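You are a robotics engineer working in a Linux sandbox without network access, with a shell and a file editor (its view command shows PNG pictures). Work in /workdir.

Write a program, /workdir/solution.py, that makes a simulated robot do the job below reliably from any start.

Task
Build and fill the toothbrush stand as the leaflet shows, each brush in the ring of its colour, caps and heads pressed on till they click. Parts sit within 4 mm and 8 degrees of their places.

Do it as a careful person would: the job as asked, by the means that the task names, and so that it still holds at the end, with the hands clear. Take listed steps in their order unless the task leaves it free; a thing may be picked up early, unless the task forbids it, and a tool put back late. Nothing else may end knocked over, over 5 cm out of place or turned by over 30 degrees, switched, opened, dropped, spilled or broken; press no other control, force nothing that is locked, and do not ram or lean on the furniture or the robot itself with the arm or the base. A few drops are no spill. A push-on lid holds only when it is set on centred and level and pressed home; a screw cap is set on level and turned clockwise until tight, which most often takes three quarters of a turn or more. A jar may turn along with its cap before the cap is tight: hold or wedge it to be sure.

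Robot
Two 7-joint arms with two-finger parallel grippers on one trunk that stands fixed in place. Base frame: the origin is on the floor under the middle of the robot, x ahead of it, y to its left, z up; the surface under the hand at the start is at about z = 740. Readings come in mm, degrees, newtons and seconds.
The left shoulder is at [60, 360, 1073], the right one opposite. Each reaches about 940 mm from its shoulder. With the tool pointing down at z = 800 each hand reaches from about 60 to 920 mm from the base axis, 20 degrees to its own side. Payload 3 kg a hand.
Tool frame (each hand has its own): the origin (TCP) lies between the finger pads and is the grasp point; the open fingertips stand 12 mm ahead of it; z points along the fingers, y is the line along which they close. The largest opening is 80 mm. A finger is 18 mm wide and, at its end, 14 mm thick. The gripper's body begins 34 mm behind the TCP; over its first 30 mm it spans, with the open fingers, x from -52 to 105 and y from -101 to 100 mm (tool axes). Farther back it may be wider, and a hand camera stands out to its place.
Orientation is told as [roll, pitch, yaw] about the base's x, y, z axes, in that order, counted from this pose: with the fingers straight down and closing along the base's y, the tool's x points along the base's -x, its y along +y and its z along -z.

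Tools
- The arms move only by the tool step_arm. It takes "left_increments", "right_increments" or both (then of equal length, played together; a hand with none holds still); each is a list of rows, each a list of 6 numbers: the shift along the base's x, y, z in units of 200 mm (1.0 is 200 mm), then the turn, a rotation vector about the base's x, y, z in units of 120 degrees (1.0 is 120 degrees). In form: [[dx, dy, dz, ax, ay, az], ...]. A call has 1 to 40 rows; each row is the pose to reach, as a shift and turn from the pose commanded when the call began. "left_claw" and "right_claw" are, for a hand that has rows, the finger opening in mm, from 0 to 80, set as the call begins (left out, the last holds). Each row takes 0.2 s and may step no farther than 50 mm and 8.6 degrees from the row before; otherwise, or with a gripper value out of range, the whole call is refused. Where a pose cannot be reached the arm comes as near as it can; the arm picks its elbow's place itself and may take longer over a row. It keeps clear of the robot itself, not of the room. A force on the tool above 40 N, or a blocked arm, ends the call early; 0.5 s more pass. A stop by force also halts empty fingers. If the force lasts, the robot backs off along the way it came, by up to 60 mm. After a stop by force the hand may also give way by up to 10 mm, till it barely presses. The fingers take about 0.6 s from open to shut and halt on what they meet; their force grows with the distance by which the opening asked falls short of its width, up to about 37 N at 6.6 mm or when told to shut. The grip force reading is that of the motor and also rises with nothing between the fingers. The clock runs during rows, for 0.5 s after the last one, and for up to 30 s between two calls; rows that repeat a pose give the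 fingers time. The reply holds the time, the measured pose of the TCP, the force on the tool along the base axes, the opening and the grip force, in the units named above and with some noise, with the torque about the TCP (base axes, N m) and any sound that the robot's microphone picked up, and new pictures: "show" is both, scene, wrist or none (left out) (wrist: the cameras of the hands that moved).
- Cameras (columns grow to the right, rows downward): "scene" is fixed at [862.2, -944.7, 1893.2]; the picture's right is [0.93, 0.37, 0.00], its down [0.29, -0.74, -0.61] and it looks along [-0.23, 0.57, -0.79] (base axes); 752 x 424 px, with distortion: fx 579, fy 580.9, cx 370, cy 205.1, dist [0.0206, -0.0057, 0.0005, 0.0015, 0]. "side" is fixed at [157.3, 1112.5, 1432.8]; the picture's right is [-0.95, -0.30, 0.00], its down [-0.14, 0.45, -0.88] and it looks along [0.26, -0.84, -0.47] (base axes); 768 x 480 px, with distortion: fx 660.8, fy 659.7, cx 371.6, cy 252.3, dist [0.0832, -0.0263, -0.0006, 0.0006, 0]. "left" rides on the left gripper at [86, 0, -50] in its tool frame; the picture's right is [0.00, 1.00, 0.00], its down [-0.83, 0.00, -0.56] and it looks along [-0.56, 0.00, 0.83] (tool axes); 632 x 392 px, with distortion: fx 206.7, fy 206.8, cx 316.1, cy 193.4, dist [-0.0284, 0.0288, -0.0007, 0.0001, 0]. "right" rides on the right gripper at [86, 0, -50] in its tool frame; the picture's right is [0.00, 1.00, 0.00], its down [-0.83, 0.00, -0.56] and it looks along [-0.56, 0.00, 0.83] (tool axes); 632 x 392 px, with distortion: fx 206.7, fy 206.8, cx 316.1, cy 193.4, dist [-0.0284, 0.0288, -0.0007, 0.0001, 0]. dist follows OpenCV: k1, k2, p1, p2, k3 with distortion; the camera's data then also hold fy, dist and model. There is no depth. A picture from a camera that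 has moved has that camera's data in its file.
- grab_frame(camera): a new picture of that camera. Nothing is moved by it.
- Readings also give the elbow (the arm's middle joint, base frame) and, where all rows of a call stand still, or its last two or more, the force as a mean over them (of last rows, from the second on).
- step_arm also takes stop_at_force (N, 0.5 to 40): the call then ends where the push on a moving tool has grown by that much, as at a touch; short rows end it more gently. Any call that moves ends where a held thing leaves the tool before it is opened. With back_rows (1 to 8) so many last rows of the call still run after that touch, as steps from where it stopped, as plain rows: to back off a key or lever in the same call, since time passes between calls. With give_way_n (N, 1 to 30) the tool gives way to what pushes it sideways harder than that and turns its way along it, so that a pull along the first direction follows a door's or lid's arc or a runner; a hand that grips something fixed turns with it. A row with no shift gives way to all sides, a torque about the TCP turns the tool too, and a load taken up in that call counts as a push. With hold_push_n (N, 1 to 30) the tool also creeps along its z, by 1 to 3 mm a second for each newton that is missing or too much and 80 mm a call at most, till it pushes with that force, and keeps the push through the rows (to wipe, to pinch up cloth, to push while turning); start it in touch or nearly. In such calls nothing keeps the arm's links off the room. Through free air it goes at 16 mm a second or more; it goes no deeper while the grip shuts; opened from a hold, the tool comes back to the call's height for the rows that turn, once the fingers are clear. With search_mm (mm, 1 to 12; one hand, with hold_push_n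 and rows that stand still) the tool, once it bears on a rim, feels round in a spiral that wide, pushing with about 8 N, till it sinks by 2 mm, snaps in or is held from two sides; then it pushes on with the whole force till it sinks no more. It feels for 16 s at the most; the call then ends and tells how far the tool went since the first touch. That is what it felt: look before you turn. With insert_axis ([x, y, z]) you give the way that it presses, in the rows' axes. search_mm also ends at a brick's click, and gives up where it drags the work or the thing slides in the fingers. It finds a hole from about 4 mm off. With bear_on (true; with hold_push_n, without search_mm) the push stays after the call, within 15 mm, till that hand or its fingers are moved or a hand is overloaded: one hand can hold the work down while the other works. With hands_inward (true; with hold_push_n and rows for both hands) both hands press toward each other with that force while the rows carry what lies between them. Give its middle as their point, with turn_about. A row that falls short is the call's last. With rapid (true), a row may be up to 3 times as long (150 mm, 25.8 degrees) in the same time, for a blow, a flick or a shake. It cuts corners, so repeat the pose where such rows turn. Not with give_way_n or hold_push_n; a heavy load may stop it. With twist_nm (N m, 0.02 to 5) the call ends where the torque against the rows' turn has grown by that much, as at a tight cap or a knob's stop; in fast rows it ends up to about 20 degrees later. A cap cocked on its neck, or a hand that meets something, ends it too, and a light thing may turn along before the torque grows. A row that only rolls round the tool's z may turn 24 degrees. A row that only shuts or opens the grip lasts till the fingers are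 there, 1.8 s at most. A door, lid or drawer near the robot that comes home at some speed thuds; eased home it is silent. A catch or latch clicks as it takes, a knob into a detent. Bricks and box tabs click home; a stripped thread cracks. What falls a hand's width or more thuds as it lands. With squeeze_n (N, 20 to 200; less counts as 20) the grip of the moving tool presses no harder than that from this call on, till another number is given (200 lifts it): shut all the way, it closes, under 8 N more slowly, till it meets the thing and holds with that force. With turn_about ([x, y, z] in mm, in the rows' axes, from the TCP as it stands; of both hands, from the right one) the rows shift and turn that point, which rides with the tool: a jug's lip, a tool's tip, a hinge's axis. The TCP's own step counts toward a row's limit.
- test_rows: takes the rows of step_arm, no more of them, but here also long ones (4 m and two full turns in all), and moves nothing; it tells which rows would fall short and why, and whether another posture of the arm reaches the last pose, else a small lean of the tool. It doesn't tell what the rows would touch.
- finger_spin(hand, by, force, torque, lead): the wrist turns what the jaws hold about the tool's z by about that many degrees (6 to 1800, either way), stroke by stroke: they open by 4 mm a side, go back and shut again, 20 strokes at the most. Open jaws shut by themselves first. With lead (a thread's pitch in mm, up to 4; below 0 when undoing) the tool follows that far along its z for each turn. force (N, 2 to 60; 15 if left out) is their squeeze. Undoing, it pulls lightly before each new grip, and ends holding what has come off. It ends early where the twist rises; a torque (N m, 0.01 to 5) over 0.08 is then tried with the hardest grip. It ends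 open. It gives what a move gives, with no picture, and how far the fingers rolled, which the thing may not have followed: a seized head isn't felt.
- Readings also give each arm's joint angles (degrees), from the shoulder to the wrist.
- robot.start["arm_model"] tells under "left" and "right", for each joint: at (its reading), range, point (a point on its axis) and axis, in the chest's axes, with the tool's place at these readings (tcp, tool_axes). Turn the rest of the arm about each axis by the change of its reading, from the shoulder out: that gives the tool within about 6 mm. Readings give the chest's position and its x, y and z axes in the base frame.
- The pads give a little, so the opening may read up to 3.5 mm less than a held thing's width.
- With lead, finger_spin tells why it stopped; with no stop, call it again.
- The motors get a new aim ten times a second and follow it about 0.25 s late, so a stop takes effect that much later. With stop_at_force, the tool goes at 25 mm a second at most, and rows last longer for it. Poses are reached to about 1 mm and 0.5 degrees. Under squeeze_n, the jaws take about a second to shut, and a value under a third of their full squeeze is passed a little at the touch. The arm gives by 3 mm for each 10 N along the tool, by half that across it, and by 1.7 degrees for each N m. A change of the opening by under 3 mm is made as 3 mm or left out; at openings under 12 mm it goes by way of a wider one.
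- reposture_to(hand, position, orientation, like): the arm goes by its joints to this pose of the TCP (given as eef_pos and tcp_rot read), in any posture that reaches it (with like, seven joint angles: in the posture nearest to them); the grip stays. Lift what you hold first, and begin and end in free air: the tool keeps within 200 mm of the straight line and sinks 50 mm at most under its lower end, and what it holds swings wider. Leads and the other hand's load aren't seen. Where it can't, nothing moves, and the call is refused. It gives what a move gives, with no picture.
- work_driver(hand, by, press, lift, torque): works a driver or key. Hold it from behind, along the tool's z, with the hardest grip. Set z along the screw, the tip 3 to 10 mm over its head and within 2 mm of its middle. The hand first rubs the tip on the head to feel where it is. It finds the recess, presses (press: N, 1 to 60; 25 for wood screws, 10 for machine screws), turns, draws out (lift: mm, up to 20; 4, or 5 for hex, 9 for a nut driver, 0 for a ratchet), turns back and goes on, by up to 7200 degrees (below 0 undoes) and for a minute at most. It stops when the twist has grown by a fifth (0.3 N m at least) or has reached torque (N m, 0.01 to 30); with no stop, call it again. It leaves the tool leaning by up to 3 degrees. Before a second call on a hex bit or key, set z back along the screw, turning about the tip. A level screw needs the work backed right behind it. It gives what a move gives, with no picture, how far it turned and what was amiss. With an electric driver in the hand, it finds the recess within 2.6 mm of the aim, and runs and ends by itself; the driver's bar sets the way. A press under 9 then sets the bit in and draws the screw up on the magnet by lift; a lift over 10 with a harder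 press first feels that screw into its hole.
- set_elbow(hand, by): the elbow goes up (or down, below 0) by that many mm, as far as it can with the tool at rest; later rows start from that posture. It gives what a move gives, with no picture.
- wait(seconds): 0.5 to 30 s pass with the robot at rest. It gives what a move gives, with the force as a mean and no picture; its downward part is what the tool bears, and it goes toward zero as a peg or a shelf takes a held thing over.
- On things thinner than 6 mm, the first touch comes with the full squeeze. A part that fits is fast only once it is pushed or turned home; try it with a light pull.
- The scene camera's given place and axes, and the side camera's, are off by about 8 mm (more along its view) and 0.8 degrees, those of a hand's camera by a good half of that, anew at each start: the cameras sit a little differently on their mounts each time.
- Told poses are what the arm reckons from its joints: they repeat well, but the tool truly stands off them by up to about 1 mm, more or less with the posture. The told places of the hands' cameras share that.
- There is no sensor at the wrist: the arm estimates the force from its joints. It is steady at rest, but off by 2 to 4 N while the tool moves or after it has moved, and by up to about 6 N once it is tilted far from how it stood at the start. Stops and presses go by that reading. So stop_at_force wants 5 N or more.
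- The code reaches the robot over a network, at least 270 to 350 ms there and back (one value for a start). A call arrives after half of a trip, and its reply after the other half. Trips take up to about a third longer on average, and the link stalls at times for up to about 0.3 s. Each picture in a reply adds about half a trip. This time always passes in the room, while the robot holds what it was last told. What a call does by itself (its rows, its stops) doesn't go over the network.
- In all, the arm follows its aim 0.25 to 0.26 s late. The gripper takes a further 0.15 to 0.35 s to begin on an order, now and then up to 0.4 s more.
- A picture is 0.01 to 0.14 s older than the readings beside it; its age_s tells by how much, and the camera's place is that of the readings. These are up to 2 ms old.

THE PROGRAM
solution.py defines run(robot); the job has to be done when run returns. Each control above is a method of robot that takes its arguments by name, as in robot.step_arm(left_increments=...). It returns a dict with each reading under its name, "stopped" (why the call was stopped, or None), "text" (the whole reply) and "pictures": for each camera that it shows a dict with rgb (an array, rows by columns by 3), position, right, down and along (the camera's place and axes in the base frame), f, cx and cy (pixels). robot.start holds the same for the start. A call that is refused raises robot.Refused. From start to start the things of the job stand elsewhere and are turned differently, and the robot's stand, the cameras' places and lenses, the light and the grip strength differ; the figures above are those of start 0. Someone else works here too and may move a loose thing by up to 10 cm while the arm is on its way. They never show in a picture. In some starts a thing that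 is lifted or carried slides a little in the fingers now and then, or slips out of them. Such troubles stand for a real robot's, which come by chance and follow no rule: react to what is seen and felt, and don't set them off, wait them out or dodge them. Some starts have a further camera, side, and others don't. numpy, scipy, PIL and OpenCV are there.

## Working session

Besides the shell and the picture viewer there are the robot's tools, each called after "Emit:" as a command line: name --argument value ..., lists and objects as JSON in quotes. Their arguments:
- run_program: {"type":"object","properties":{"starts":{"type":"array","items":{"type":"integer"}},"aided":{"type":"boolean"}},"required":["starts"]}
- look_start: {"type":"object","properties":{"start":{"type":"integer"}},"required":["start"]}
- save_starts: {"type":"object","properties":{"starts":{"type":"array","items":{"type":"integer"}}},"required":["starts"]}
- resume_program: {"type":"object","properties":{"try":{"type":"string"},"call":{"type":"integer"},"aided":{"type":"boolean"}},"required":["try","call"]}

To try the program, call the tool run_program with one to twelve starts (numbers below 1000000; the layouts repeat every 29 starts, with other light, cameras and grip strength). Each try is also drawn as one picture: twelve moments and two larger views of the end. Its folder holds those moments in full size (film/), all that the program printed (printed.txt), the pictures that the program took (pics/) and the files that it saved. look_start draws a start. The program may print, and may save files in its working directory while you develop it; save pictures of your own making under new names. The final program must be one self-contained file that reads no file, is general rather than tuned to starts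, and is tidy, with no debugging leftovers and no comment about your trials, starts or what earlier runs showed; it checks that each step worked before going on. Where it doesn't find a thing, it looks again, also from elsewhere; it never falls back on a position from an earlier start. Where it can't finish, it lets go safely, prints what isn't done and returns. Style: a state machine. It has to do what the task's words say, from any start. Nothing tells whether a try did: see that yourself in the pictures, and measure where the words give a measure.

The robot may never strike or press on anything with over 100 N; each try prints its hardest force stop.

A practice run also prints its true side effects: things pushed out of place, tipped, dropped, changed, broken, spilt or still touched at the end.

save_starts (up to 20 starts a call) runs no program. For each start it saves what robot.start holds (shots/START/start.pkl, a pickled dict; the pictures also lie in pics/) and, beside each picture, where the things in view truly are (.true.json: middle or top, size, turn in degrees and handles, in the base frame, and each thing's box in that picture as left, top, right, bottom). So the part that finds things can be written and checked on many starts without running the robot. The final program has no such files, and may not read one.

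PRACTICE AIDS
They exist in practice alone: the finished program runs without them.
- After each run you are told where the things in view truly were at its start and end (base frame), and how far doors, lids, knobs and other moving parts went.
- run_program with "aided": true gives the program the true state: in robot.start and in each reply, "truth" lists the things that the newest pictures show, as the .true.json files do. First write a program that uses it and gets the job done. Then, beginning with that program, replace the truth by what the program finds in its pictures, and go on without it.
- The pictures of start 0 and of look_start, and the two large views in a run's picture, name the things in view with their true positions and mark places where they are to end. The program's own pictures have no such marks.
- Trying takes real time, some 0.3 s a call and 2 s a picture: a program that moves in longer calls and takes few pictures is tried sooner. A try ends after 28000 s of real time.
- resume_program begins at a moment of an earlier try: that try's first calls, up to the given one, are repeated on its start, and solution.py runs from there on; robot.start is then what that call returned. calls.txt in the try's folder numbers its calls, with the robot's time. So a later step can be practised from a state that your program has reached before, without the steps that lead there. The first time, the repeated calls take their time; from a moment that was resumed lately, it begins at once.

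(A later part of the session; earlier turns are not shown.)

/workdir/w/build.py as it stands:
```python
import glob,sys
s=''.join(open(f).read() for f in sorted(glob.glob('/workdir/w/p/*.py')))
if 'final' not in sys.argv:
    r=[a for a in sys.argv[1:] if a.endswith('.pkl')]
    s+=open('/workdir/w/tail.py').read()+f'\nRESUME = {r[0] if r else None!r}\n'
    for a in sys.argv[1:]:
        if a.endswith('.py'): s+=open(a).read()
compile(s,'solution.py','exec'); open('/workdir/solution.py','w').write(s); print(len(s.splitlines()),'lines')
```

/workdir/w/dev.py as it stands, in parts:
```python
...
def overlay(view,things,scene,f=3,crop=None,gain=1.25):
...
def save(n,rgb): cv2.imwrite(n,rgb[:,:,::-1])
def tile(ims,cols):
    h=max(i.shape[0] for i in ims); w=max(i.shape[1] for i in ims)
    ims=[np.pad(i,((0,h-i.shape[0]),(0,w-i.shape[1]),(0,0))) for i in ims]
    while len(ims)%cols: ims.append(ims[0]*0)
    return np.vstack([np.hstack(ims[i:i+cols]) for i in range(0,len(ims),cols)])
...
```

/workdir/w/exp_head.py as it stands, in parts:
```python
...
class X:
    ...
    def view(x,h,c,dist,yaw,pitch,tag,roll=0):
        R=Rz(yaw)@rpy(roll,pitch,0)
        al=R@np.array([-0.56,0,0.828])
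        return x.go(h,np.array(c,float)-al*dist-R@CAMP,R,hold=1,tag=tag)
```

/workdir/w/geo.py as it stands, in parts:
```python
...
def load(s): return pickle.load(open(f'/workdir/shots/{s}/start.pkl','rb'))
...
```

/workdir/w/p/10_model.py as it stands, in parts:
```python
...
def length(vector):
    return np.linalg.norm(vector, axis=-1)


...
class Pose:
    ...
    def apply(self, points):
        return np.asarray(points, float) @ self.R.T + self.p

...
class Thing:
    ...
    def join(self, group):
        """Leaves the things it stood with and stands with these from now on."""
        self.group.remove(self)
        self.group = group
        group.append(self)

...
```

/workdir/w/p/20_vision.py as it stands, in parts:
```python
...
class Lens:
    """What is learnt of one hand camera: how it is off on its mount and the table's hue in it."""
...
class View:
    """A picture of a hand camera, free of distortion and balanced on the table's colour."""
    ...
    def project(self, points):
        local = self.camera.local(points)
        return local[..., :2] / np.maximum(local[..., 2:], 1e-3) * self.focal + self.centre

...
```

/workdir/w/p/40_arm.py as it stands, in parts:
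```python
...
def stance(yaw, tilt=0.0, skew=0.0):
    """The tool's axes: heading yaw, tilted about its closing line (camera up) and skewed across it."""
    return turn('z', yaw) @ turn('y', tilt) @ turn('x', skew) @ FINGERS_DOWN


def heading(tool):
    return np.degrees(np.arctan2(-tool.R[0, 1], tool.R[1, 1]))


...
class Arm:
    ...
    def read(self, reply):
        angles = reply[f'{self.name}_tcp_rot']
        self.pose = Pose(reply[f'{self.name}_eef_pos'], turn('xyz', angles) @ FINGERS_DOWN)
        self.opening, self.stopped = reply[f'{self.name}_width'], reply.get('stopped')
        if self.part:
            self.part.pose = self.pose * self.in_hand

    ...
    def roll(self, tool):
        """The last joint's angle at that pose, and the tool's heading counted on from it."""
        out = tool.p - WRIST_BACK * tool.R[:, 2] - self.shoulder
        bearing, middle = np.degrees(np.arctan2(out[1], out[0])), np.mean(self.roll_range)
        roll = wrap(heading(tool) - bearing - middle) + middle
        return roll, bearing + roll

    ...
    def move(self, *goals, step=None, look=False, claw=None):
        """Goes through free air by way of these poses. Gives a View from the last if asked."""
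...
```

```bash
cd /workdir/w; cat >> dev.py <<'E'
def things_of(rows):
    return [Thing(k,Pose(p,R),c) for k,c,p,R in rows]
def load_run(name):
    import os
    d=glob.glob(f'/workdir/runs/{name}*')[0]; R=pickle.load(open(d+'/views.pkl','rb')); out={}
    for r in R: r['dir']=d; out[r['n']]=r
    return out
def rview(r,lens=None):
    if lens is None: lens=Lens(); lens.mount=r['mount'].copy(); lens.hue=r['hue']
    f=f"{r['dir']}/pics/{r['n']:03d}_{r['hand']}.png"
    pic=dict(r['pic'],rgb=cv2.imread(f)[:,:,::-1].copy()); L=things_of(r['load'])
    return View(pic,Pose(r['p'],r['R']),r['w'],lens,L[0] if L else None)
def zoom(view,things,scene,at,half=(70,50),f=4):
    u=view.project(np.asarray(at,float)); u=np.clip(u,half,view.size-np.array(half))
    return overlay(view,things,scene,f,(u[0]-half[0],u[1]-half[1],u[0]+half[0],u[1]+half[1]))
E
cat > v1.py <<'E'
from dev import *
R=load_run(sys.argv[1]); ims=[]
for a in sys.argv[2:]:
    r=R[int(a)]; v=rview(r); S=things_of(r['scene'])
    at=v.load[0].pose.p if v.load else v.tool.apply((0,0,30))
    near=[t for t in S if length(t.centre-at)<t.radius+60]
    im=zoom(v,near+v.load,S,at,(95,70),3); cv2.putText(im,f"{a} {r['state']}",(4,14),0,.5,(255,255,0)); ims.append(im)
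save('a.png',tile(ims,3))
E
python3 v1.py 009_start100 44 58 59 60 61 68 69 97 98
```

```text
[ WARN:0@0.291] global loadsave.cpp:275 findDecoder imread_('/workdir/runs/009_start100/pics/044_right.png'): can't open/read file: check file path/integrity
Traceback (most recent call last):
  File "/workdir/w/v1.py", line 4, in <module>
    r=R[int(a)]; v=rview(r); S=things_of(r['scene'])
                   ~~~~~^^^
  File "/workdir/w/dev.py", line 60, in rview
    pic=dict(r['pic'],rgb=cv2.imread(f)[:,:,::-1].copy()); L=things_of(r['load'])
                          ~~~~~~~~~~~~~^^^^^^^^^^
TypeError: 'NoneType' object is not subscriptable
```

View /workdir/w/a.png

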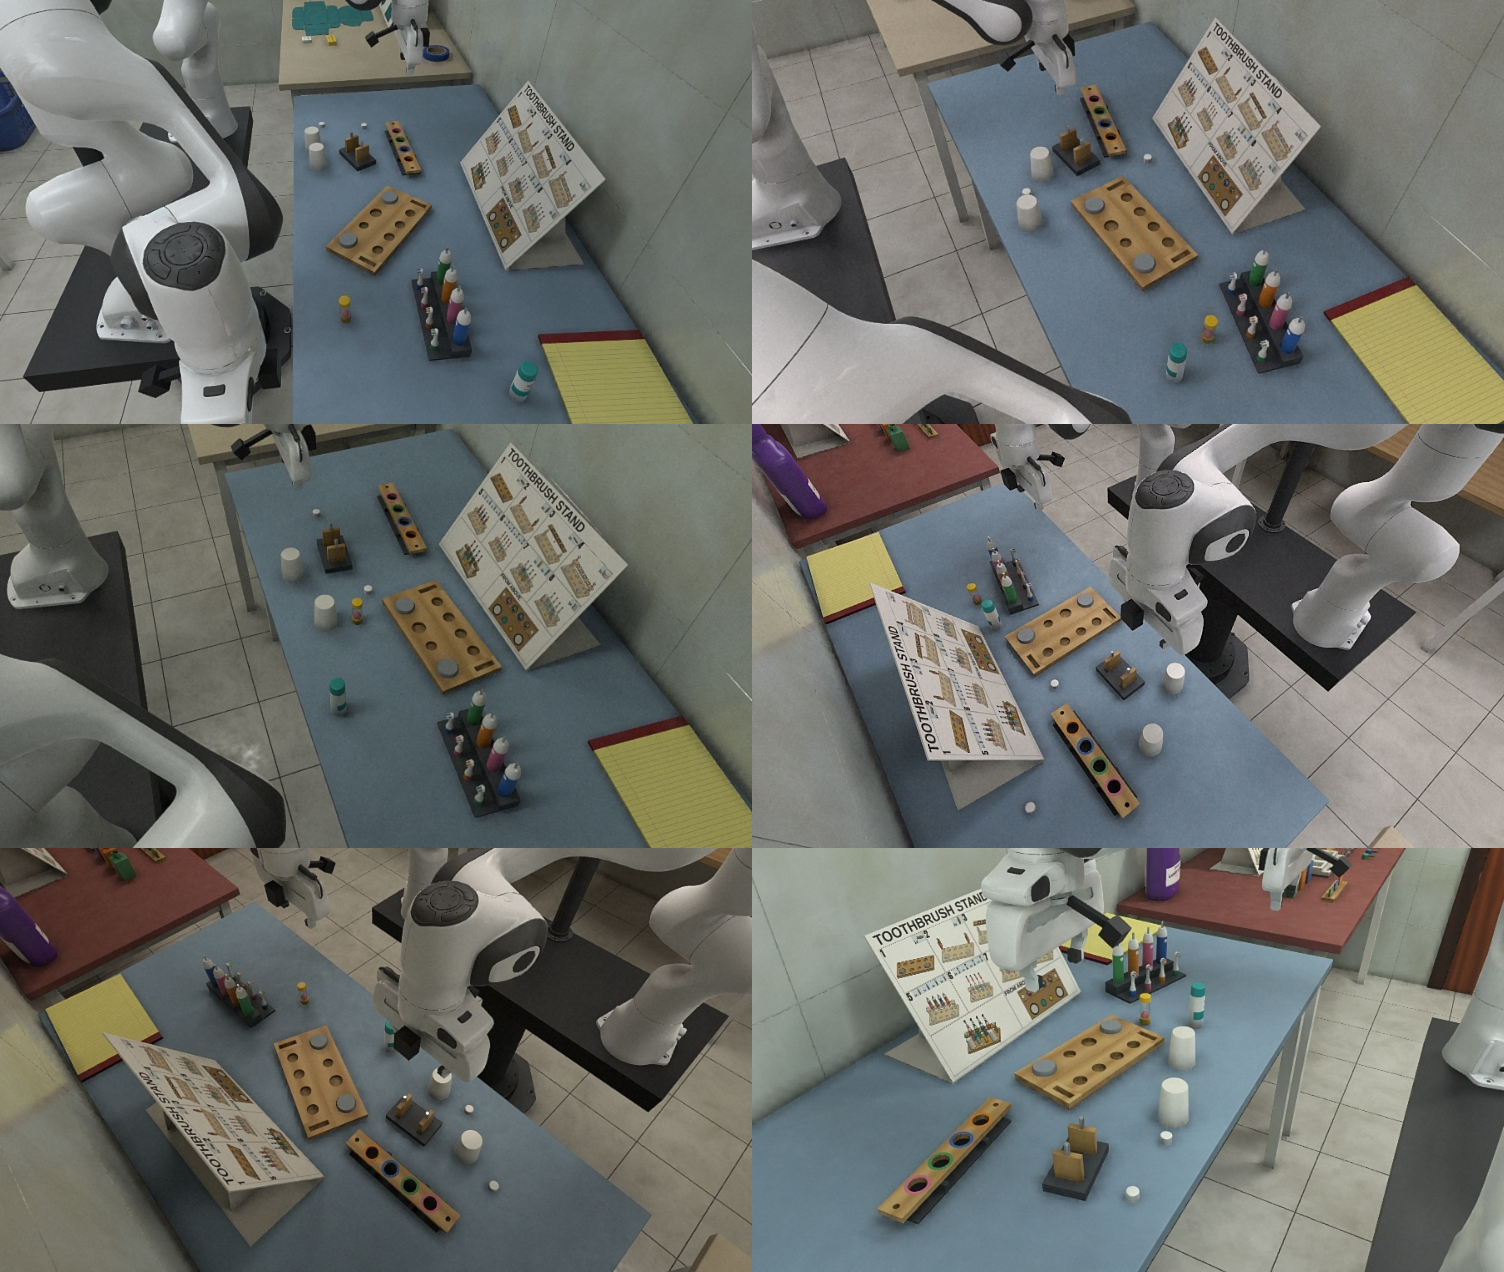

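```bash
cd /workdir/runs/009_start100; ls pics | grep png | tr '\n' ' ' | cut -c1-900; echo; python3 -c "
import pickle; R=pickle.load(open('views.pkl','rb')); print(len(R),[r['n'] for r in R][:40])"; ls pics | grep -c png; sed -n 14,24p calls.txt
```

```text
000_left.png 000_right.png 000_scene.png 000_side.png 005_left.png 006_left.png 008_left.png 009_left.png 011_left.png 014_right.png 015_right.png 017_right.png 018_right.png 020_right.png 026_right.png 029_right.png 035_right.png 038_right.png 042_left.png 047_left.png 049_left.png 052_left.png 057_right.png 059_right.png 063_right.png 068_right.png 070_right.png 072_right.png 075_right.png 076_right.png 080_right.png 081_right.png 082_right.png 084_right.png 092_right.png 093_right.png 101_right.png 102_right.png 114_right.png 115_right.png 118_left.png 120_left.png 123_left.png 124_left.png 125_left.png 127_left.png 131_left.png 132_left.png 136_left.png 137_left.png 140_left.png 142_left.png 143_left.png 144_left.png 150_left.png 151_left.png 170_right.png 171_right.png 174_right.png 176_right.png 177_right.png 178_right.png 186_right.png 187_right.png 198_right.png 199_right.png 202

127 [4, 5, 6, 7, 8, 10, 11, 12, 13, 14, 18, 20, 25, 27, 30, 33, 35, 37, 40, 41, 44, 48, 50, 52, 54, 55, 58, 59, 60, 61, 68, 69, 76, 77, 87, 88, 91, 92, 95, 96]
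131
14 39.8 s step_arm
15 44.0 s step_arm
16 56.9 s step_arm
17 57.4 s test_rows
18 62.3 s step_arm
19 63.0 s test_rows
20 66.8 s step_arm
21 67.5 s test_rows
22 67.9 s test_rows
23 68.3 s test_rows
24 68.7 s test_rows
```

```bash
cd /workdir/w; python3 - <<'E'
s=open('dev.py').read()
s=s.replace("    for r in R: r['dir']=d; out[r['n']]=r","    F=sorted((f for f in glob.glob(d+'/pics/*.png') if '/000_' not in f),key=lambda f:int(os.path.basename(f).split('_')[0]))\n    for r,f in zip(R,F[max(0,len(F)-len(R)):]): r['file']=f; out[r['n']]=r")
s=s.replace("""f=f"{r['dir']}/pics/{r['n']:03d}_{r['hand']}.png\"""","f=r['file']")
open('dev.py','w').write(s)
E
python3 v1.py 009_start100 44 58 59 60 61 68 69 97 98
```

```text
(no output)
```

View /workdir/w/a.png

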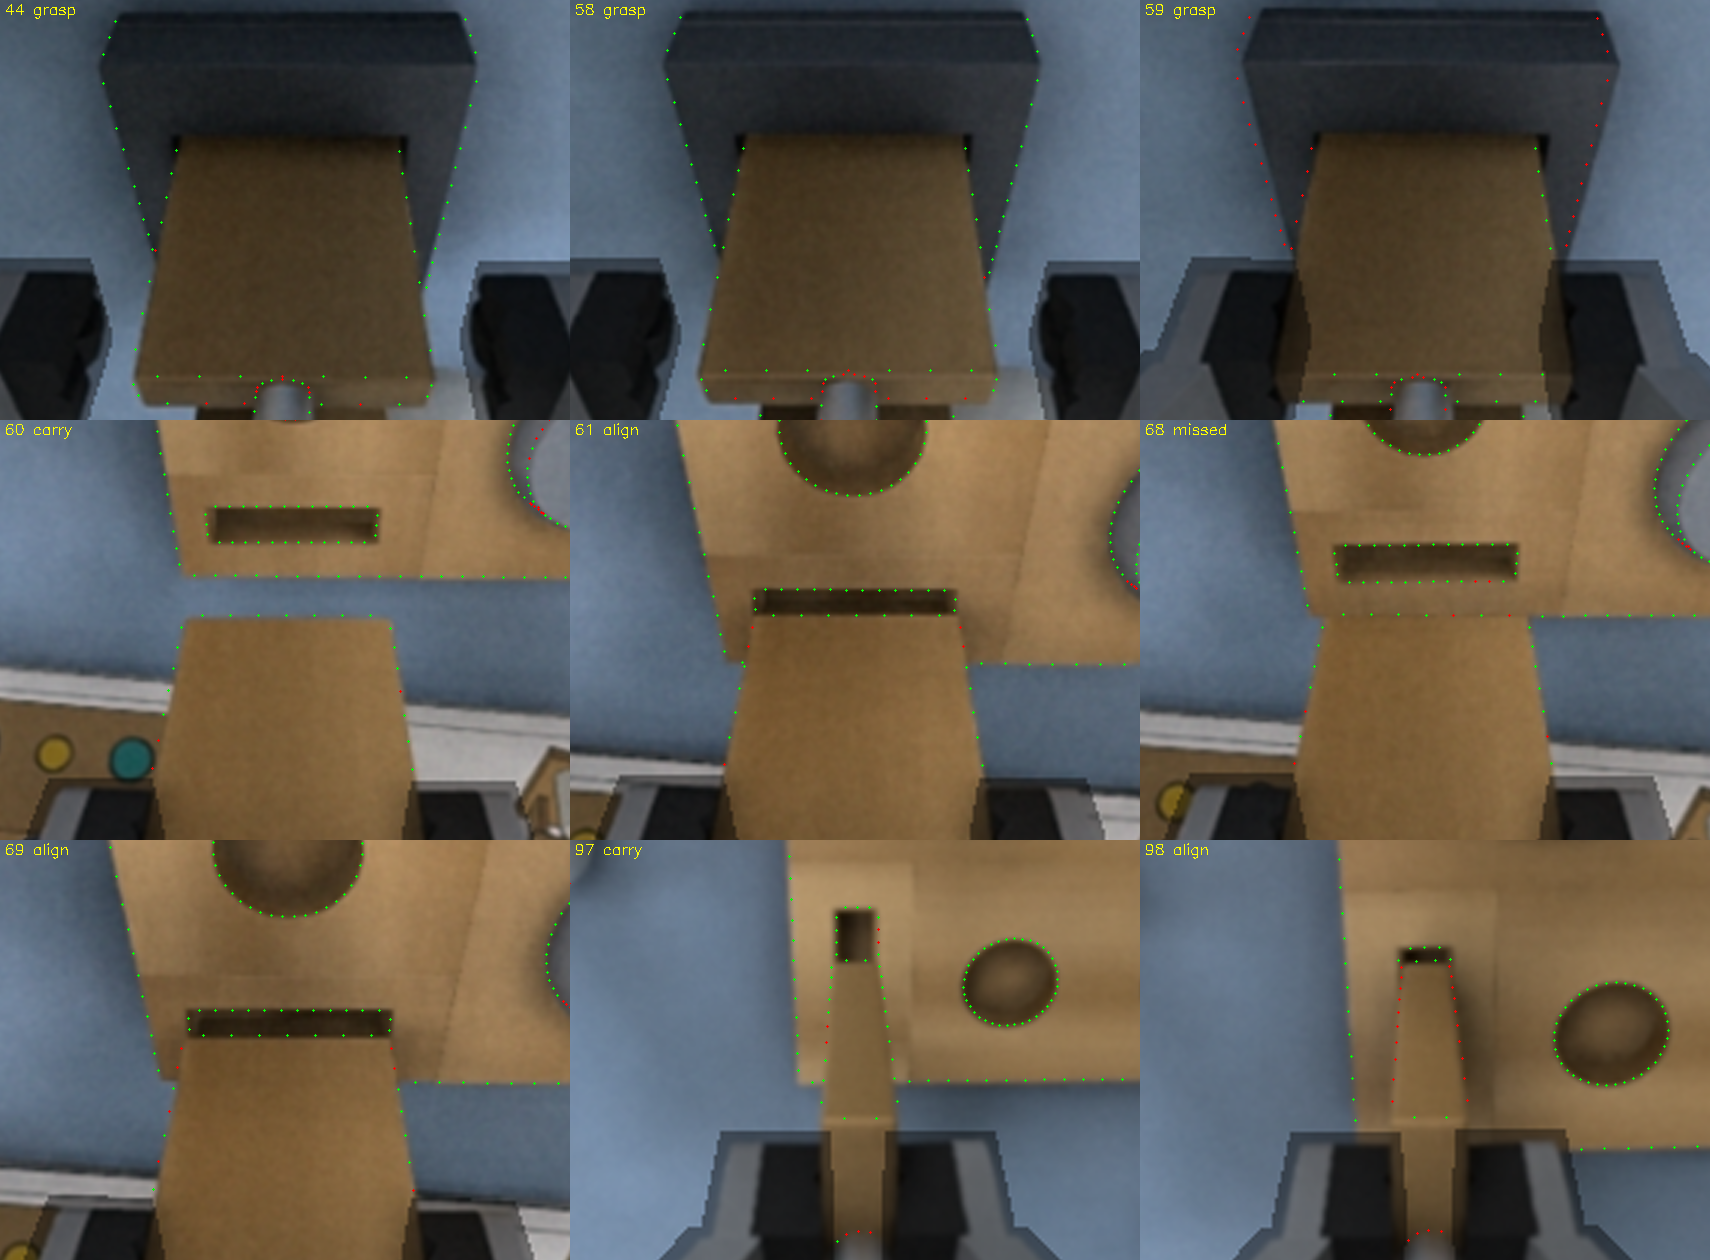

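```bash
cd /workdir/w; cat > x_servo.py <<'E'

def run(robot):
    a = Arm(robot, 'right'); a.move(Pose((520, -250, 1000), stance(-60, 7))); out = []
    def step(d, n=1, tag='', **k):
        rows = [[*(np.array(d) / 200.), 0, 0, 0]] * n
        r = robot.step_arm(right_increments=[[float(v) for v in x] for x in rows], **k); a.read(r)
        step.c = step.c + d; out.append(f"{tag} c{np.round(step.c,2).tolist()} e{np.round(a.pose.p-step.p0-step.c,2).tolist()} {r['right_tcp_rot']} {r['right_joint angles']}")
    step.c = np.zeros(3); step.p0 = np.array((520, -250, 1000.))
    for i in range(3): step((0, 0, 0), 3, 'hold')
    for s in (1, -1):
        for i in range(14): step((0.25 * s, 0, 0), 1, 'x')
    for s in (1, -1):
        for i in range(12): step((0, 0.25 * s, 0), 1, 'y')
    for i in range(14): step((0, 0, -1.0), 1, 'z')
    for i in range(8): step((0, 0, 4.0 * (-1) ** i), 1, 'zz')
    for i in range(8): step((5.0 * (-1) ** i, 0, 0), 1, 'xx')
    for i in range(8): step((0, 5.0 * (-1) ** i, 0), 4, 'yy')
    open('log.txt', 'w').write('\n'.join(out))
E
python3 build.py x_servo.py
```

```text
1576 lines
```

Emit:
run_program --starts '[100]' --aided true

```text
start 100: the program ran to its end; ended at 109 s after 94 calls; force stops 0; side effects: none; picture: runs/010_start100/film.png
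truly, at the start (base frame, mm): bamboo base middle [675.0, -23.0, 753.0], turned 178.0 degrees; side board middle [606.0, 294.0, 784.0], turned -114.0 degrees; rinsing cup middle [634.0, 508.0, 775.0], turned 4.0 degrees; side board middle [581.0, 239.0, 784.0], turned -114.0 degrees; rinsing cup middle [604.0, 409.0, 775.0], turned -96.0 degrees; brush shelf middle [780.0, 292.0, 762.0], turned -96.0 degrees; pink brush handle middle [736.0, -270.0, 810.0], turned -86.0 degrees; green brush handle middle [728.0, -170.0, 810.0], turned -86.0 degrees; blue brush handle middle [739.0, -320.0, 810.0], turned -86.0 degrees; orange brush handle middle [732.0, -220.0, 810.0], turned -86.0 degrees; toothpaste dispenser middle [462.0, -16.0, 789.0], turned 129.0 degrees; sand timer middle [543.0, -172.0, 774.0], turned 30.0 degrees; pin cap middle [472.0, 135.0, 747.0], turned -75.0 degrees; pin cap middle [606.0, 135.0, 747.0], turned -11.0 degrees; pink brush head middle [682.0, -224.0, 778.0], turned -86.0 degrees; green brush head middle [689.0, -323.0, 778.0], turned -86.0 degrees
truly, at the end (base frame, mm): bamboo base middle [675.0, -23.0, 753.0], turned 178.0 degrees; side board middle [606.0, 294.0, 784.0], turned -114.0 degrees; rinsing cup middle [634.0, 508.0, 775.0], turned 4.0 degrees; side board middle [581.0, 239.0, 784.0], turned -114.0 degrees; rinsing cup middle [604.0, 409.0, 775.0], turned -96.0 degrees; brush shelf middle [780.0, 292.0, 762.0], turned -96.0 degrees; pink brush handle middle [736.0, -270.0, 810.0], turned -86.0 degrees; green brush handle middle [728.0, -170.0, 810.0], turned -86.0 degrees; blue brush handle middle [739.0, -320.0, 810.0], turned -86.0 degrees; orange brush handle middle [732.0, -220.0, 810.0], turned -86.0 degrees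; toothpaste dispenser middle [462.0, -16.0, 789.0], turned 129.0 degrees; sand timer middle [543.0, -172.0, 774.0], turned 30.0 degrees; pin cap middle [472.0, 135.0, 747.0], turned -75.0 degrees; pin cap middle [606.0, 135.0, 747.0], turned -11.0 degrees; pink brush head middle [682.0, -224.0, 778.0], turned -86.0 degrees; green brush head middle [689.0, -323.0, 778.0], turned -86.0 degrees
```

```bash
cd /workdir/runs; cat $(ls -d 0* | tail -1)/log.txt | tr -d ',' | cut -c1-125
```

```text
hold c[0.0 0.0 0.0] e[0.1 -0.4 -0.4] [0.1 6.8 -60.1] [6.7 -6.4 4.8 136.9 8.9 51.8 65.9]
hold c[0.0 0.0 0.0] e[0.1 -0.4 -0.4] [0.1 6.8 -60.1] [6.7 -6.4 4.8 136.9 8.9 51.8 65.9]
hold c[0.0 0.0 0.0] e[0.1 -0.4 -0.4] [0.1 6.8 -60.1] [6.7 -6.4 4.8 136.9 8.9 51.8 65.9]
x c[0.25 0.0 0.0] e[-0.15 -0.4 -0.4] [0.1 6.8 -60.1] [6.7 -6.4 4.8 136.9 8.9 51.8 65.9]
x c[0.5 0.0 0.0] e[-0.4 -0.4 -0.4] [0.1 6.8 -60.1] [6.7 -6.4 4.8 136.9 8.9 51.8 65.9]
x c[0.75 0.0 0.0] e[-0.65 -0.4 -0.4] [0.1 6.8 -60.1] [6.7 -6.4 4.8 136.9 8.9 51.8 65.9]
x c[1.0 0.0 0.0] e[-0.9 -0.4 -0.4] [0.1 6.8 -60.1] [6.7 -6.4 4.8 136.9 8.9 51.8 65.9]
x c[1.25 0.0 0.0] e[-0.45 -0.2 -0.4] [0.1 6.8 -60.1] [6.7 -6.2 4.8 136.7 8.9 51.9 65.9]
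x c[1.5 0.0 0.0] e[-0.6 -0.2 -0.4] [0.1 6.8 -60.1] [6.7 -6.2 4.8 136.7 8.9 51.9 65.9]
x c[1.75 0.0 0.0] e[-0.85 -0.2 -0.4] [0.1 6.8 -60.1] [6.7 -6.2 4.8 136.7 8.9 51.9 65.9]
x c[2.0 0.0 0.0] e[-1.1 -0.2 -0.4] [0.1 6.8 -60.1] [6.7 -6.2 4.8 136.7 8.9 51.9 65.9]
x c[2.25 0.0 0.0] e[-0.55 -0.7 -0.3] [0.1 6.8 -60.1] [6.6 -6.1 4.7 136.6 8.9 51.9 65.9]
x c[2.5 0.0 0.0] e[-0.8 -0.6 -0.2] [0.1 6.8 -60.1] [6.6 -6.1 4.8 136.6 8.9 51.9 65.9]
x c[2.75 0.0 0.0] e[-1.05 -0.6 -0.2] [0.1 6.8 -60.1] [6.6 -6.1 4.8 136.6 8.9 51.9 65.9]
x c[3.0 0.0 0.0] e[-0.6 0.3 -0.4] [0.1 6.8 -60.1] [6.7 -6.0 4.8 136.4 8.9 51.9 66.0]
x c[3.25 0.0 0.0] e[-0.85 0.3 -0.3] [0.1 6.8 -60.1] [6.7 -6.0 4.8 136.5 8.9 51.9 65.9]
x c[3.5 0.0 0.0] e[-0.3 -0.6 -0.2] [0.1 6.8 -60.1] [6.6 -5.9 4.8 136.3 8.9 51.9 65.9]
x c[3.25 0.0 0.0] e[-0.05 -0.6 -0.1] [0.1 6.8 -60.1] [6.6 -5.9 4.8 136.3 8.9 51.9 65.9]
x c[3.0 0.0 0.0] e[-0.8 0.3 0.1] [0.1 6.8 -60.1] [6.7 -6.0 4.8 136.5 8.9 51.9 65.9]
x c[2.75 0.0 0.0] e[-0.55 0.2 0.0] [0.1 6.8 -60.1] [6.7 -6.0 4.8 136.5 8.9 51.9 65.9]
x c[2.5 0.0 0.0] e[-0.3 0.2 0.0] [0.1 6.8 -60.1] [6.7 -6.0 4.8 136.5 8.9 51.9 65.9]
x c[2.25 0.0 0.0] e[-0.05 0.2 0.0] [0.1 6.8 -60.1] [6.7 -6.0 4.8 136.5 8.9 51.9 65.9]
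x c[2.0 0.0 0.0] e[-0.1 -0.1 -0.1] [0.1 6.8 -60.1] [6.7 -6.1 4.8 136.5 8.9 51.9 65.9]
x c[1.75 0.0 0.0] e[0.15 -0.1 -0.1] [0.1 6.8 -60.1] [6.7 -6.1 4.8 136.5 8.9 51.9 65.9]
x c[1.5 0.0 0.0] e[-0.5 0.6 -0.1] [0.2 6.8 -60.1] [6.7 -6.2 4.8 136.7 8.9 51.8 66.0]
x c[1.25 0.0 0.0] e[-0.25 0.5 -0.2] [0.1 6.8 -60.1] [6.7 -6.2 4.8 136.7 8.9 51.9 66.0]
x c[1.0 0.0 0.0] e[-0.2 -0.6 -0.2] [0.1 6.8 -60.1] [6.7 -6.3 4.8 136.8 8.9 51.8 65.9]
x c[0.75 0.0 0.0] e[-0.05 -0.6 -0.3] [0.1 6.8 -60.1] [6.7 -6.3 4.8 136.8 8.9 51.9 65.9]
x c[0.5 0.0 0.0] e[0.2 -0.6 -0.3] [0.1 6.8 -60.1] [6.7 -6.3 4.8 136.8 8.9 51.9 65.9]
x c[0.25 0.0 0.0] e[0.45 -0.6 -0.3] [0.1 6.8 -60.1] [6.7 -6.3 4.8 136.8 8.9 51.9 65.9]
x c[0.0 0.0 0.0] e[-0.3 0.2 -0.1] [0.1 6.8 -60.1] [6.7 -6.4 4.8 136.9 9.0 51.8 65.9]
y c[0.0 0.25 0.0] e[-0.3 -0.05 -0.1] [0.1 6.8 -60.1] [6.7 -6.4 4.8 136.9 9.0 51.8 65.9]
y c[0.0 0.5 0.0] e[-0.3 -0.3 -0.1] [0.1 6.8 -60.1] [6.7 -6.4 4.8 136.9 9.0 51.8 65.9]
y c[0.0 0.75 0.0] e[-0.3 -0.55 -0.1] [0.1 6.8 -60.1] [6.7 -6.4 4.8 136.9 9.0 51.8 65.9]
y c[0.0 1.0 0.0] e[0.5 -0.1 -0.3] [0.1 6.8 -60.1] [6.7 -6.3 4.9 136.8 8.9 51.8 66.0]
y c[0.0 1.25 0.0] e[0.5 -0.45 -0.2] [0.1 6.8 -60.1] [6.7 -6.3 4.9 136.8 9.0 51.8 66.0]
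y c[0.0 1.5 0.0] e[0.5 -0.7 -0.3] [0.1 6.8 -60.1] [6.7 -6.3 4.9 136.8 9.0 51.8 66.0]
y c[0.0 1.75 0.0] e[0.5 -0.95 -0.2] [0.1 6.8 -60.1] [6.7 -6.3 4.9 136.8 9.0 51.8 66.0]
y c[0.0 2.0 0.0] e[0.5 -1.2 -0.2] [0.1 6.8 -60.1] [6.7 -6.3 4.9 136.8 9.0 51.8 66.0]
y c[0.0 2.25 0.0] e[-0.4 -0.65 0.0] [0.1 6.8 -60.1] [6.8 -6.4 4.9 136.9 9.0 51.8 66.1]
y c[0.0 2.5 0.0] e[-0.1 -0.4 0.0] [0.1 6.8 -60.1] [6.8 -6.3 5.0 136.8 9.0 51.8 66.2]
y c[0.0 2.75 0.0] e[-0.3 -1.15 0.2] [0.1 6.8 -60.1] [6.8 -6.4 4.9 136.9 9.0 51.8 66.1]
y c[0.0 3.0 0.0] e[-0.3 -1.4 0.2] [0.1 6.8 -60.1] [6.8 -6.4 4.9 136.9 9.0 51.8 66.1]
y c[0.0 2.75 0.0] e[-0.2 -1.15 0.2] [0.1 6.8 -60.1] [6.8 -6.4 4.9 136.9 9.0 51.8 66.1]
y c[0.0 2.5 0.0] e[-0.2 -0.9 0.2] [0.1 6.8 -60.1] [6.8 -6.4 4.9 136.9 9.0 51.8 66.1]
y c[0.0 2.25 0.0] e[-0.2 -0.65 0.2] [0.1 6.8 -60.1] [6.8 -6.4 4.9 136.9 9.0 51.8 66.1]
y c[0.0 2.0 0.0] e[-0.3 -0.4 0.2] [0.1 6.8 -60.1] [6.8 -6.4 4.9 136.9 9.0 51.8 66.1]
y c[0.0 1.75 0.0] e[-0.3 -0.15 0.2] [0.1 6.8 -60.1] [6.8 -6.4 4.9 136.9 9.0 51.8 66.1]
y c[0.0 1.5 0.0] e[-0.3 0.1 0.2] [0.1 6.8 -60.1] [6.8 -6.4 4.9 136.9 9.0 51.8 66.1]
y c[0.0 1.25 0.0] e[0.3 -0.95 -0.1] [0.1 6.8 -60.1] [6.7 -6.4 4.8 136.8 9.0 51.9 66.0]
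y c[0.0 1.0 0.0] e[0.3 -0.6 -0.1] [0.1 6.8 -60.1] [6.7 -6.4 4.8 136.8 8.9 51.9 66.0]
y c[0.0 0.75 0.0] e[0.3 -0.35 -0.1] [0.1 6.8 -60.1] [6.7 -6.4 4.8 136.8 8.9 51.9 66.0]
y c[0.0 0.5 0.0] e[0.3 -0.1 -0.1] [0.1 6.8 -60.1] [6.7 -6.4 4.8 136.8 8.9 51.9 66.0]
y c[0.0 0.25 0.0] e[0.3 0.15 -0.1] [0.1 6.8 -60.1] [6.7 -6.4 4.8 136.8 8.9 51.9 66.0]
y c[0.0 0.0 0.0] e[0.3 0.4 -0.1] [0.1 6.8 -60.1] [6.7 -6.4 4.8 136.8 8.9 51.9 66.0]
z c[0.0 0.0 -1.0] e[-0.2 -0.7 -0.1] [0.1 6.8 -60.1] [6.7 -6.4 4.8 137.0 9.0 51.7 65.9]
z c[0.0 0.0 -2.0] e[-0.3 -0.5 -0.1] [0.1 6.8 -60.1] [6.7 -6.3 4.8 137.1 9.0 51.6 65.9]
z c[0.0 0.0 -3.0] e[-0.4 -0.6 -0.1] [0.1 6.8 -60.1] [6.7 -6.2 4.8 137.1 9.0 51.4 65.8]
z c[0.0 0.0 -4.0] e[-0.2 -0.2 0.0] [0.1 6.8 -60.1] [6.7 -6.1 4.8 137.2 9.0 51.3 65.8]
z c[0.0 0.0 -5.0] e[-0.2 -0.4 0.0] [0.1 6.8 -60.1] [6.7 -6.0 4.8 137.3 9.0 51.1 65.8]
z c[0.0 0.0 -6.0] e[-0.4 -0.6 -0.2] [0.1 6.8 -60.1] [6.7 -5.9 4.8 137.3 9.0 51.0 65.8]
z c[0.0 0.0 -7.0] e[-0.2 -0.5 -0.1] [0.1 6.8 -60.1] [6.7 -5.8 4.8 137.4 9.0 50.8 65.8]
z c[0.0 0.0 -8.0] e[-0.2 -0.5 -0.2] [0.1 6.8 -60.1] [6.7 -5.7 4.8 137.5 9.0 50.6 65.7]
z c[0.0 0.0 -9.0] e[-0.6 -0.5 -0.1] [0.1 6.8 -60.1] [6.7 -5.6 4.8 137.5 9.0 50.5 65.7]
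z c[0.0 0.0 -10.0] e[-0.4 -0.4 -0.1] [0.1 6.8 -60.1] [6.7 -5.5 4.8 137.6 9.1 50.3 65.7]
z c[0.0 0.0 -11.0] e[-0.4 -0.5 0.0] [0.1 6.8 -60.1] [6.7 -5.4 4.8 137.6 9.1 50.2 65.7]
z c[0.0 0.0 -12.0] e[-0.4 -0.6 -0.3] [0.1 6.8 -60.1] [6.7 -5.4 4.9 137.7 9.1 50.0 65.7]
z c[0.0 0.0 -13.0] e[-0.3 -0.6 -0.2] [0.1 6.8 -60.1] [6.7 -5.3 4.9 137.8 9.1 49.9 65.7]
z c[0.0 0.0 -14.0] e[-0.3 -0.5 -0.3] [0.1 6.8 -60.1] [6.7 -5.2 4.9 137.8 9.1 49.7 65.6]
zz c[0.0 0.0 -10.0] e[0.0 -0.1 -0.1] [0.1 6.8 -60.1] [6.7 -5.5 4.9 137.5 9.0 50.3 65.7]
zz c[0.0 0.0 -14.0] e[-0.2 -0.3 -0.2] [0.1 6.8 -60.1] [6.7 -5.1 4.9 137.8 9.1 49.7 65.7]
zz c[0.0 0.0 -10.0] e[0.2 -0.3 0.2] [0.1 6.8 -60.1] [6.7 -5.5 4.9 137.5 9.0 50.3 65.7]
zz c[0.0 0.0 -14.0] e[0.1 -0.5 -0.7] [0.1 6.8 -60.1] [6.7 -5.1 4.9 137.8 9.1 49.7 65.7]
zz c[0.0 0.0 -10.0] e[0.0 -0.1 0.3] [0.1 6.8 -60.1] [6.7 -5.5 4.9 137.5 9.0 50.4 65.7]
zz c[0.0 0.0 -14.0] e[-0.2 -0.2 -0.2] [0.1 6.8 -60.1] [6.7 -5.1 4.9 137.8 9.1 49.7 65.7]
zz c[0.0 0.0 -10.0] e[0.0 -0.2 0.2] [0.1 6.8 -60.1] [6.7 -5.5 4.9 137.5 9.0 50.4 65.8]
zz c[0.0 0.0 -14.0] e[0.0 -0.3 0.2] [0.1 6.8 -60.1] [6.7 -5.1 4.9 137.7 9.1 49.8 65.7]
xx c[5.0 0.0 -14.0] e[-0.2 0.0 -0.6] [0.1 6.8 -60.1] [6.6 -4.3 4.9 136.9 9.0 49.8 65.7]
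xx c[0.0 0.0 -14.0] e[-0.5 -0.2 -0.6] [0.1 6.8 -60.1] [6.7 -5.2 4.9 137.9 9.1 49.7 65.7]
xx c[5.0 0.0 -14.0] e[0.1 -0.4 0.0] [0.1 6.8 -60.1] [6.6 -4.3 4.9 136.8 9.0 49.9 65.6]
xx c[0.0 0.0 -14.0] e[0.1 -0.5 -0.4] [0.1 6.8 -60.1] [6.6 -5.1 4.9 137.8 9.1 49.7 65.6]
xx c[5.0 0.0 -14.0] e[-0.1 -0.4 0.1] [0.1 6.8 -60.1] [6.6 -4.3 4.9 136.8 9.0 49.9 65.7]
xx c[0.0 0.0 -14.0] e[0.3 0.1 -0.1] [0.1 6.8 -60.1] [6.7 -5.1 5.0 137.7 9.1 49.7 65.7]
xx c[5.0 0.0 -14.0] e[0.2 -0.6 0.3] [0.1 6.8 -60.1] [6.6 -4.3 4.9 136.7 9.0 50.0 65.6]
xx c[0.0 0.0 -14.0] e[0.0 0.1 -0.1] [0.1 6.8 -60.1] [6.7 -5.1 5.0 137.7 9.1 49.7 65.7]
yy c[0.0 5.0 -14.0] e[-0.1 0.1 0.1] [0.1 6.8 -60.1] [6.9 -5.0 5.3 137.6 9.2 49.7 66.3]
yy c[0.0 0.0 -14.0] e[-0.1 0.0 0.1] [0.1 6.8 -60.1] [6.6 -5.1 5.0 137.7 9.1 49.7 65.7]
yy c[0.0 5.0 -14.0] e[0.0 0.2 0.1] [0.1 6.8 -60.1] [6.9 -4.9 5.3 137.5 9.2 49.7 66.3]
yy c[0.0 0.0 -14.0] e[0.3 -0.2 -0.1] [0.1 6.8 -60.1] [6.6 -5.1 5.0 137.7 9.1 49.7 65.7]
yy c[0.0 5.0 -14.0] e[-0.1 -0.2 -0.2] [0.1 6.8 -60.1] [6.9 -4.9 5.3 137.5 9.2 49.7 66.2]
yy c[0.0 0.0 -14.0] e[0.4 -0.4 -0.1] [0.1 6.8 -60.1] [6.6 -5.1 5.0 137.7 9.1 49.7 65.6]
yy c[0.0 5.0 -14.0] e[0.5 -0.4 -0.2] [0.1 6.8 -60.1] [6.9 -4.9 5.3 137.5 9.1 49.7 66.2]
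yy c[0.0 0.0 -14.0] e[0.0 -0.3 -0.3] [0.1 6.8 -60.1] [6.6 -5.1 5.0 137.8 9.1 49.7 65.7]
```

```bash
cd /workdir/w; python3 - <<'E'
from dev import *
import geo
r=geo.load(0)
for h in('left','right'): m=r['arm_model'][h]; print(h,m['range'][6],m['axis'][6],m['axis'][0],m['at'],m['tool_axes'])
class R: start=r
A={h:Arm(R,h) for h in('left','right')}
for n,v in list(load_run('009').items())[::4]:
    P=Pose(v['p'],v['R']); print(n,v['hand'],round(heading(P)),round(180-P.lean),round(A[v['hand']].roll(P)[0]),v['q'])
E
python3 v1.py 009_start100 143 144 152 172 173 193 194 208 209
```

```text
left [-209.0, 119.0] [0.0017, -0.0006, 1.0] [0.0, 0.0, -1.0] [18.8, 18.02, 4.65, 104.49, -1.7, 57.66, 24.07] [[-1.0, 0.0012, 0.0017], [0.0012, 1.0, 0.0006], [-0.0017, 0.0006, -1.0]]
right [-209.0, 119.0] [-0.0013, 0.0003, -1.0] [0.0, 0.0, 1.0] [-0.9, -12.13, 4.69, 134.32, 1.19, 57.85, 3.11] [[-1.0, 0.0009, 0.0013], [0.0009, 1.0, 0.0003], [-0.0013, 0.0003, -1.0]]
4 left 0 20 -14 [-4.7, -9.7, -8.9, 124.1, -5.9, 85.0, -11.7]
8 left 0 20 29 [12.1, -14.6, 16.1, 128.9, 12.9, 83.3, 23.4]
13 right 70 15 50 [11.2, -0.2, 8.5, 114.6, -11.6, 75.5, -46.7]
25 right 20 5 -9 [20.5, 36.5, 10.0, 93.7, -6.0, 55.4, 12.6]
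35 left 180 20 -144 [8.2, 39.8, 28.6, 98.2, -49.0, 37.0, -113.9]
44 right 65 7 17 [36.5, 65.1, 20.1, 61.0, -20.4, 50.5, -8.6]
54 right 66 7 18 [82.7, 79.7, -76.8, 58.9, 78.7, 79.1, -41.4]
60 right -2 7 -24 [57.1, 83.2, -75.0, 60.2, 76.4, 73.6, 0.8]
76 right -2 5 -25 [54.9, 83.5, -72.8, 57.4, 75.0, 73.9, 2.3]
91 left -25 14 -17 [-0.4, 20.8, 8.8, 116.0, -8.4, 57.2, -11.6]
97 left -92 14 -48 [24.6, 39.6, 21.6, 95.7, -28.3, 59.4, -31.7]
106 left 84 0 89 [14.0, 47.1, -10.9, 83.2, 10.4, 50.6, 83.8]
112 left -2 0 33 [29.3, 48.0, 7.5, 75.1, -6.3, 57.2, 36.1]
137 right 16 7 -35 [114.0, 82.6, -79.2, 104.5, 86.0, 70.8, -5.8]
143 right 13 7 -9 [57.1, 79.7, -75.0, 61.2, 75.7, 75.6, -15.0]
162 right 13 1 -8 [47.4, 81.3, -68.7, 46.6, 69.3, 80.5, -9.2]
170 left -8 0 14 [19.5, 38.0, 2.6, 116.1, -3.4, 26.0, 16.2]
183 left -2 4 38 [34.5, 34.7, 6.0, 102.2, -1.3, 46.0, 38.8]
191 right 50 0 42 [55.4, 64.4, -63.4, 91.6, 62.4, 65.4, -73.4]
199 right -46 1 -69 [60.6, 73.2, -71.5, 67.1, 67.3, 81.1, 44.4]
206 right 50 0 34 [62.3, 66.4, -64.1, 88.2, 63.8, 67.3, -64.5]
216 right -47 1 -71 [73.9, 67.4, -77.1, 84.5, 67.5, 80.4, 40.4]
232 right -47 1 -71 [72.6, 67.3, -71.4, 85.0, 65.6, 74.6, 41.1]
239 right 49 0 45 [50.0, 62.0, -60.7, 92.0, 59.4, 63.4, -75.9]
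250 right -47 1 -73 [82.3, 66.7, -75.8, 96.3, 67.8, 75.8, 38.8]
257 right 49 0 37 [57.8, 62.8, -61.1, 90.5, 60.0, 64.4, -67.5]
268 right -47 1 -76 [93.2, 65.0, -78.9, 108.5, 69.7, 72.9, 36.8]
276 right 49 0 36 [63.6, 65.0, -59.3, 101.3, 67.9, 57.4, -73.0]
286 right 49 0 37 [69.8, 60.5, -71.1, 102.8, 63.0, 67.4, -71.6]
295 right -20 20 -29 [59.4, 63.2, -77.4, 84.8, 61.9, 101.2, -0.4]
303 right 49 0 37 [66.8, 71.0, -64.9, 100.5, 74.0, 63.0, -74.8]
312 right 49 0 37 [71.8, 67.3, -76.5, 102.3, 70.0, 73.1, -74.1]
```

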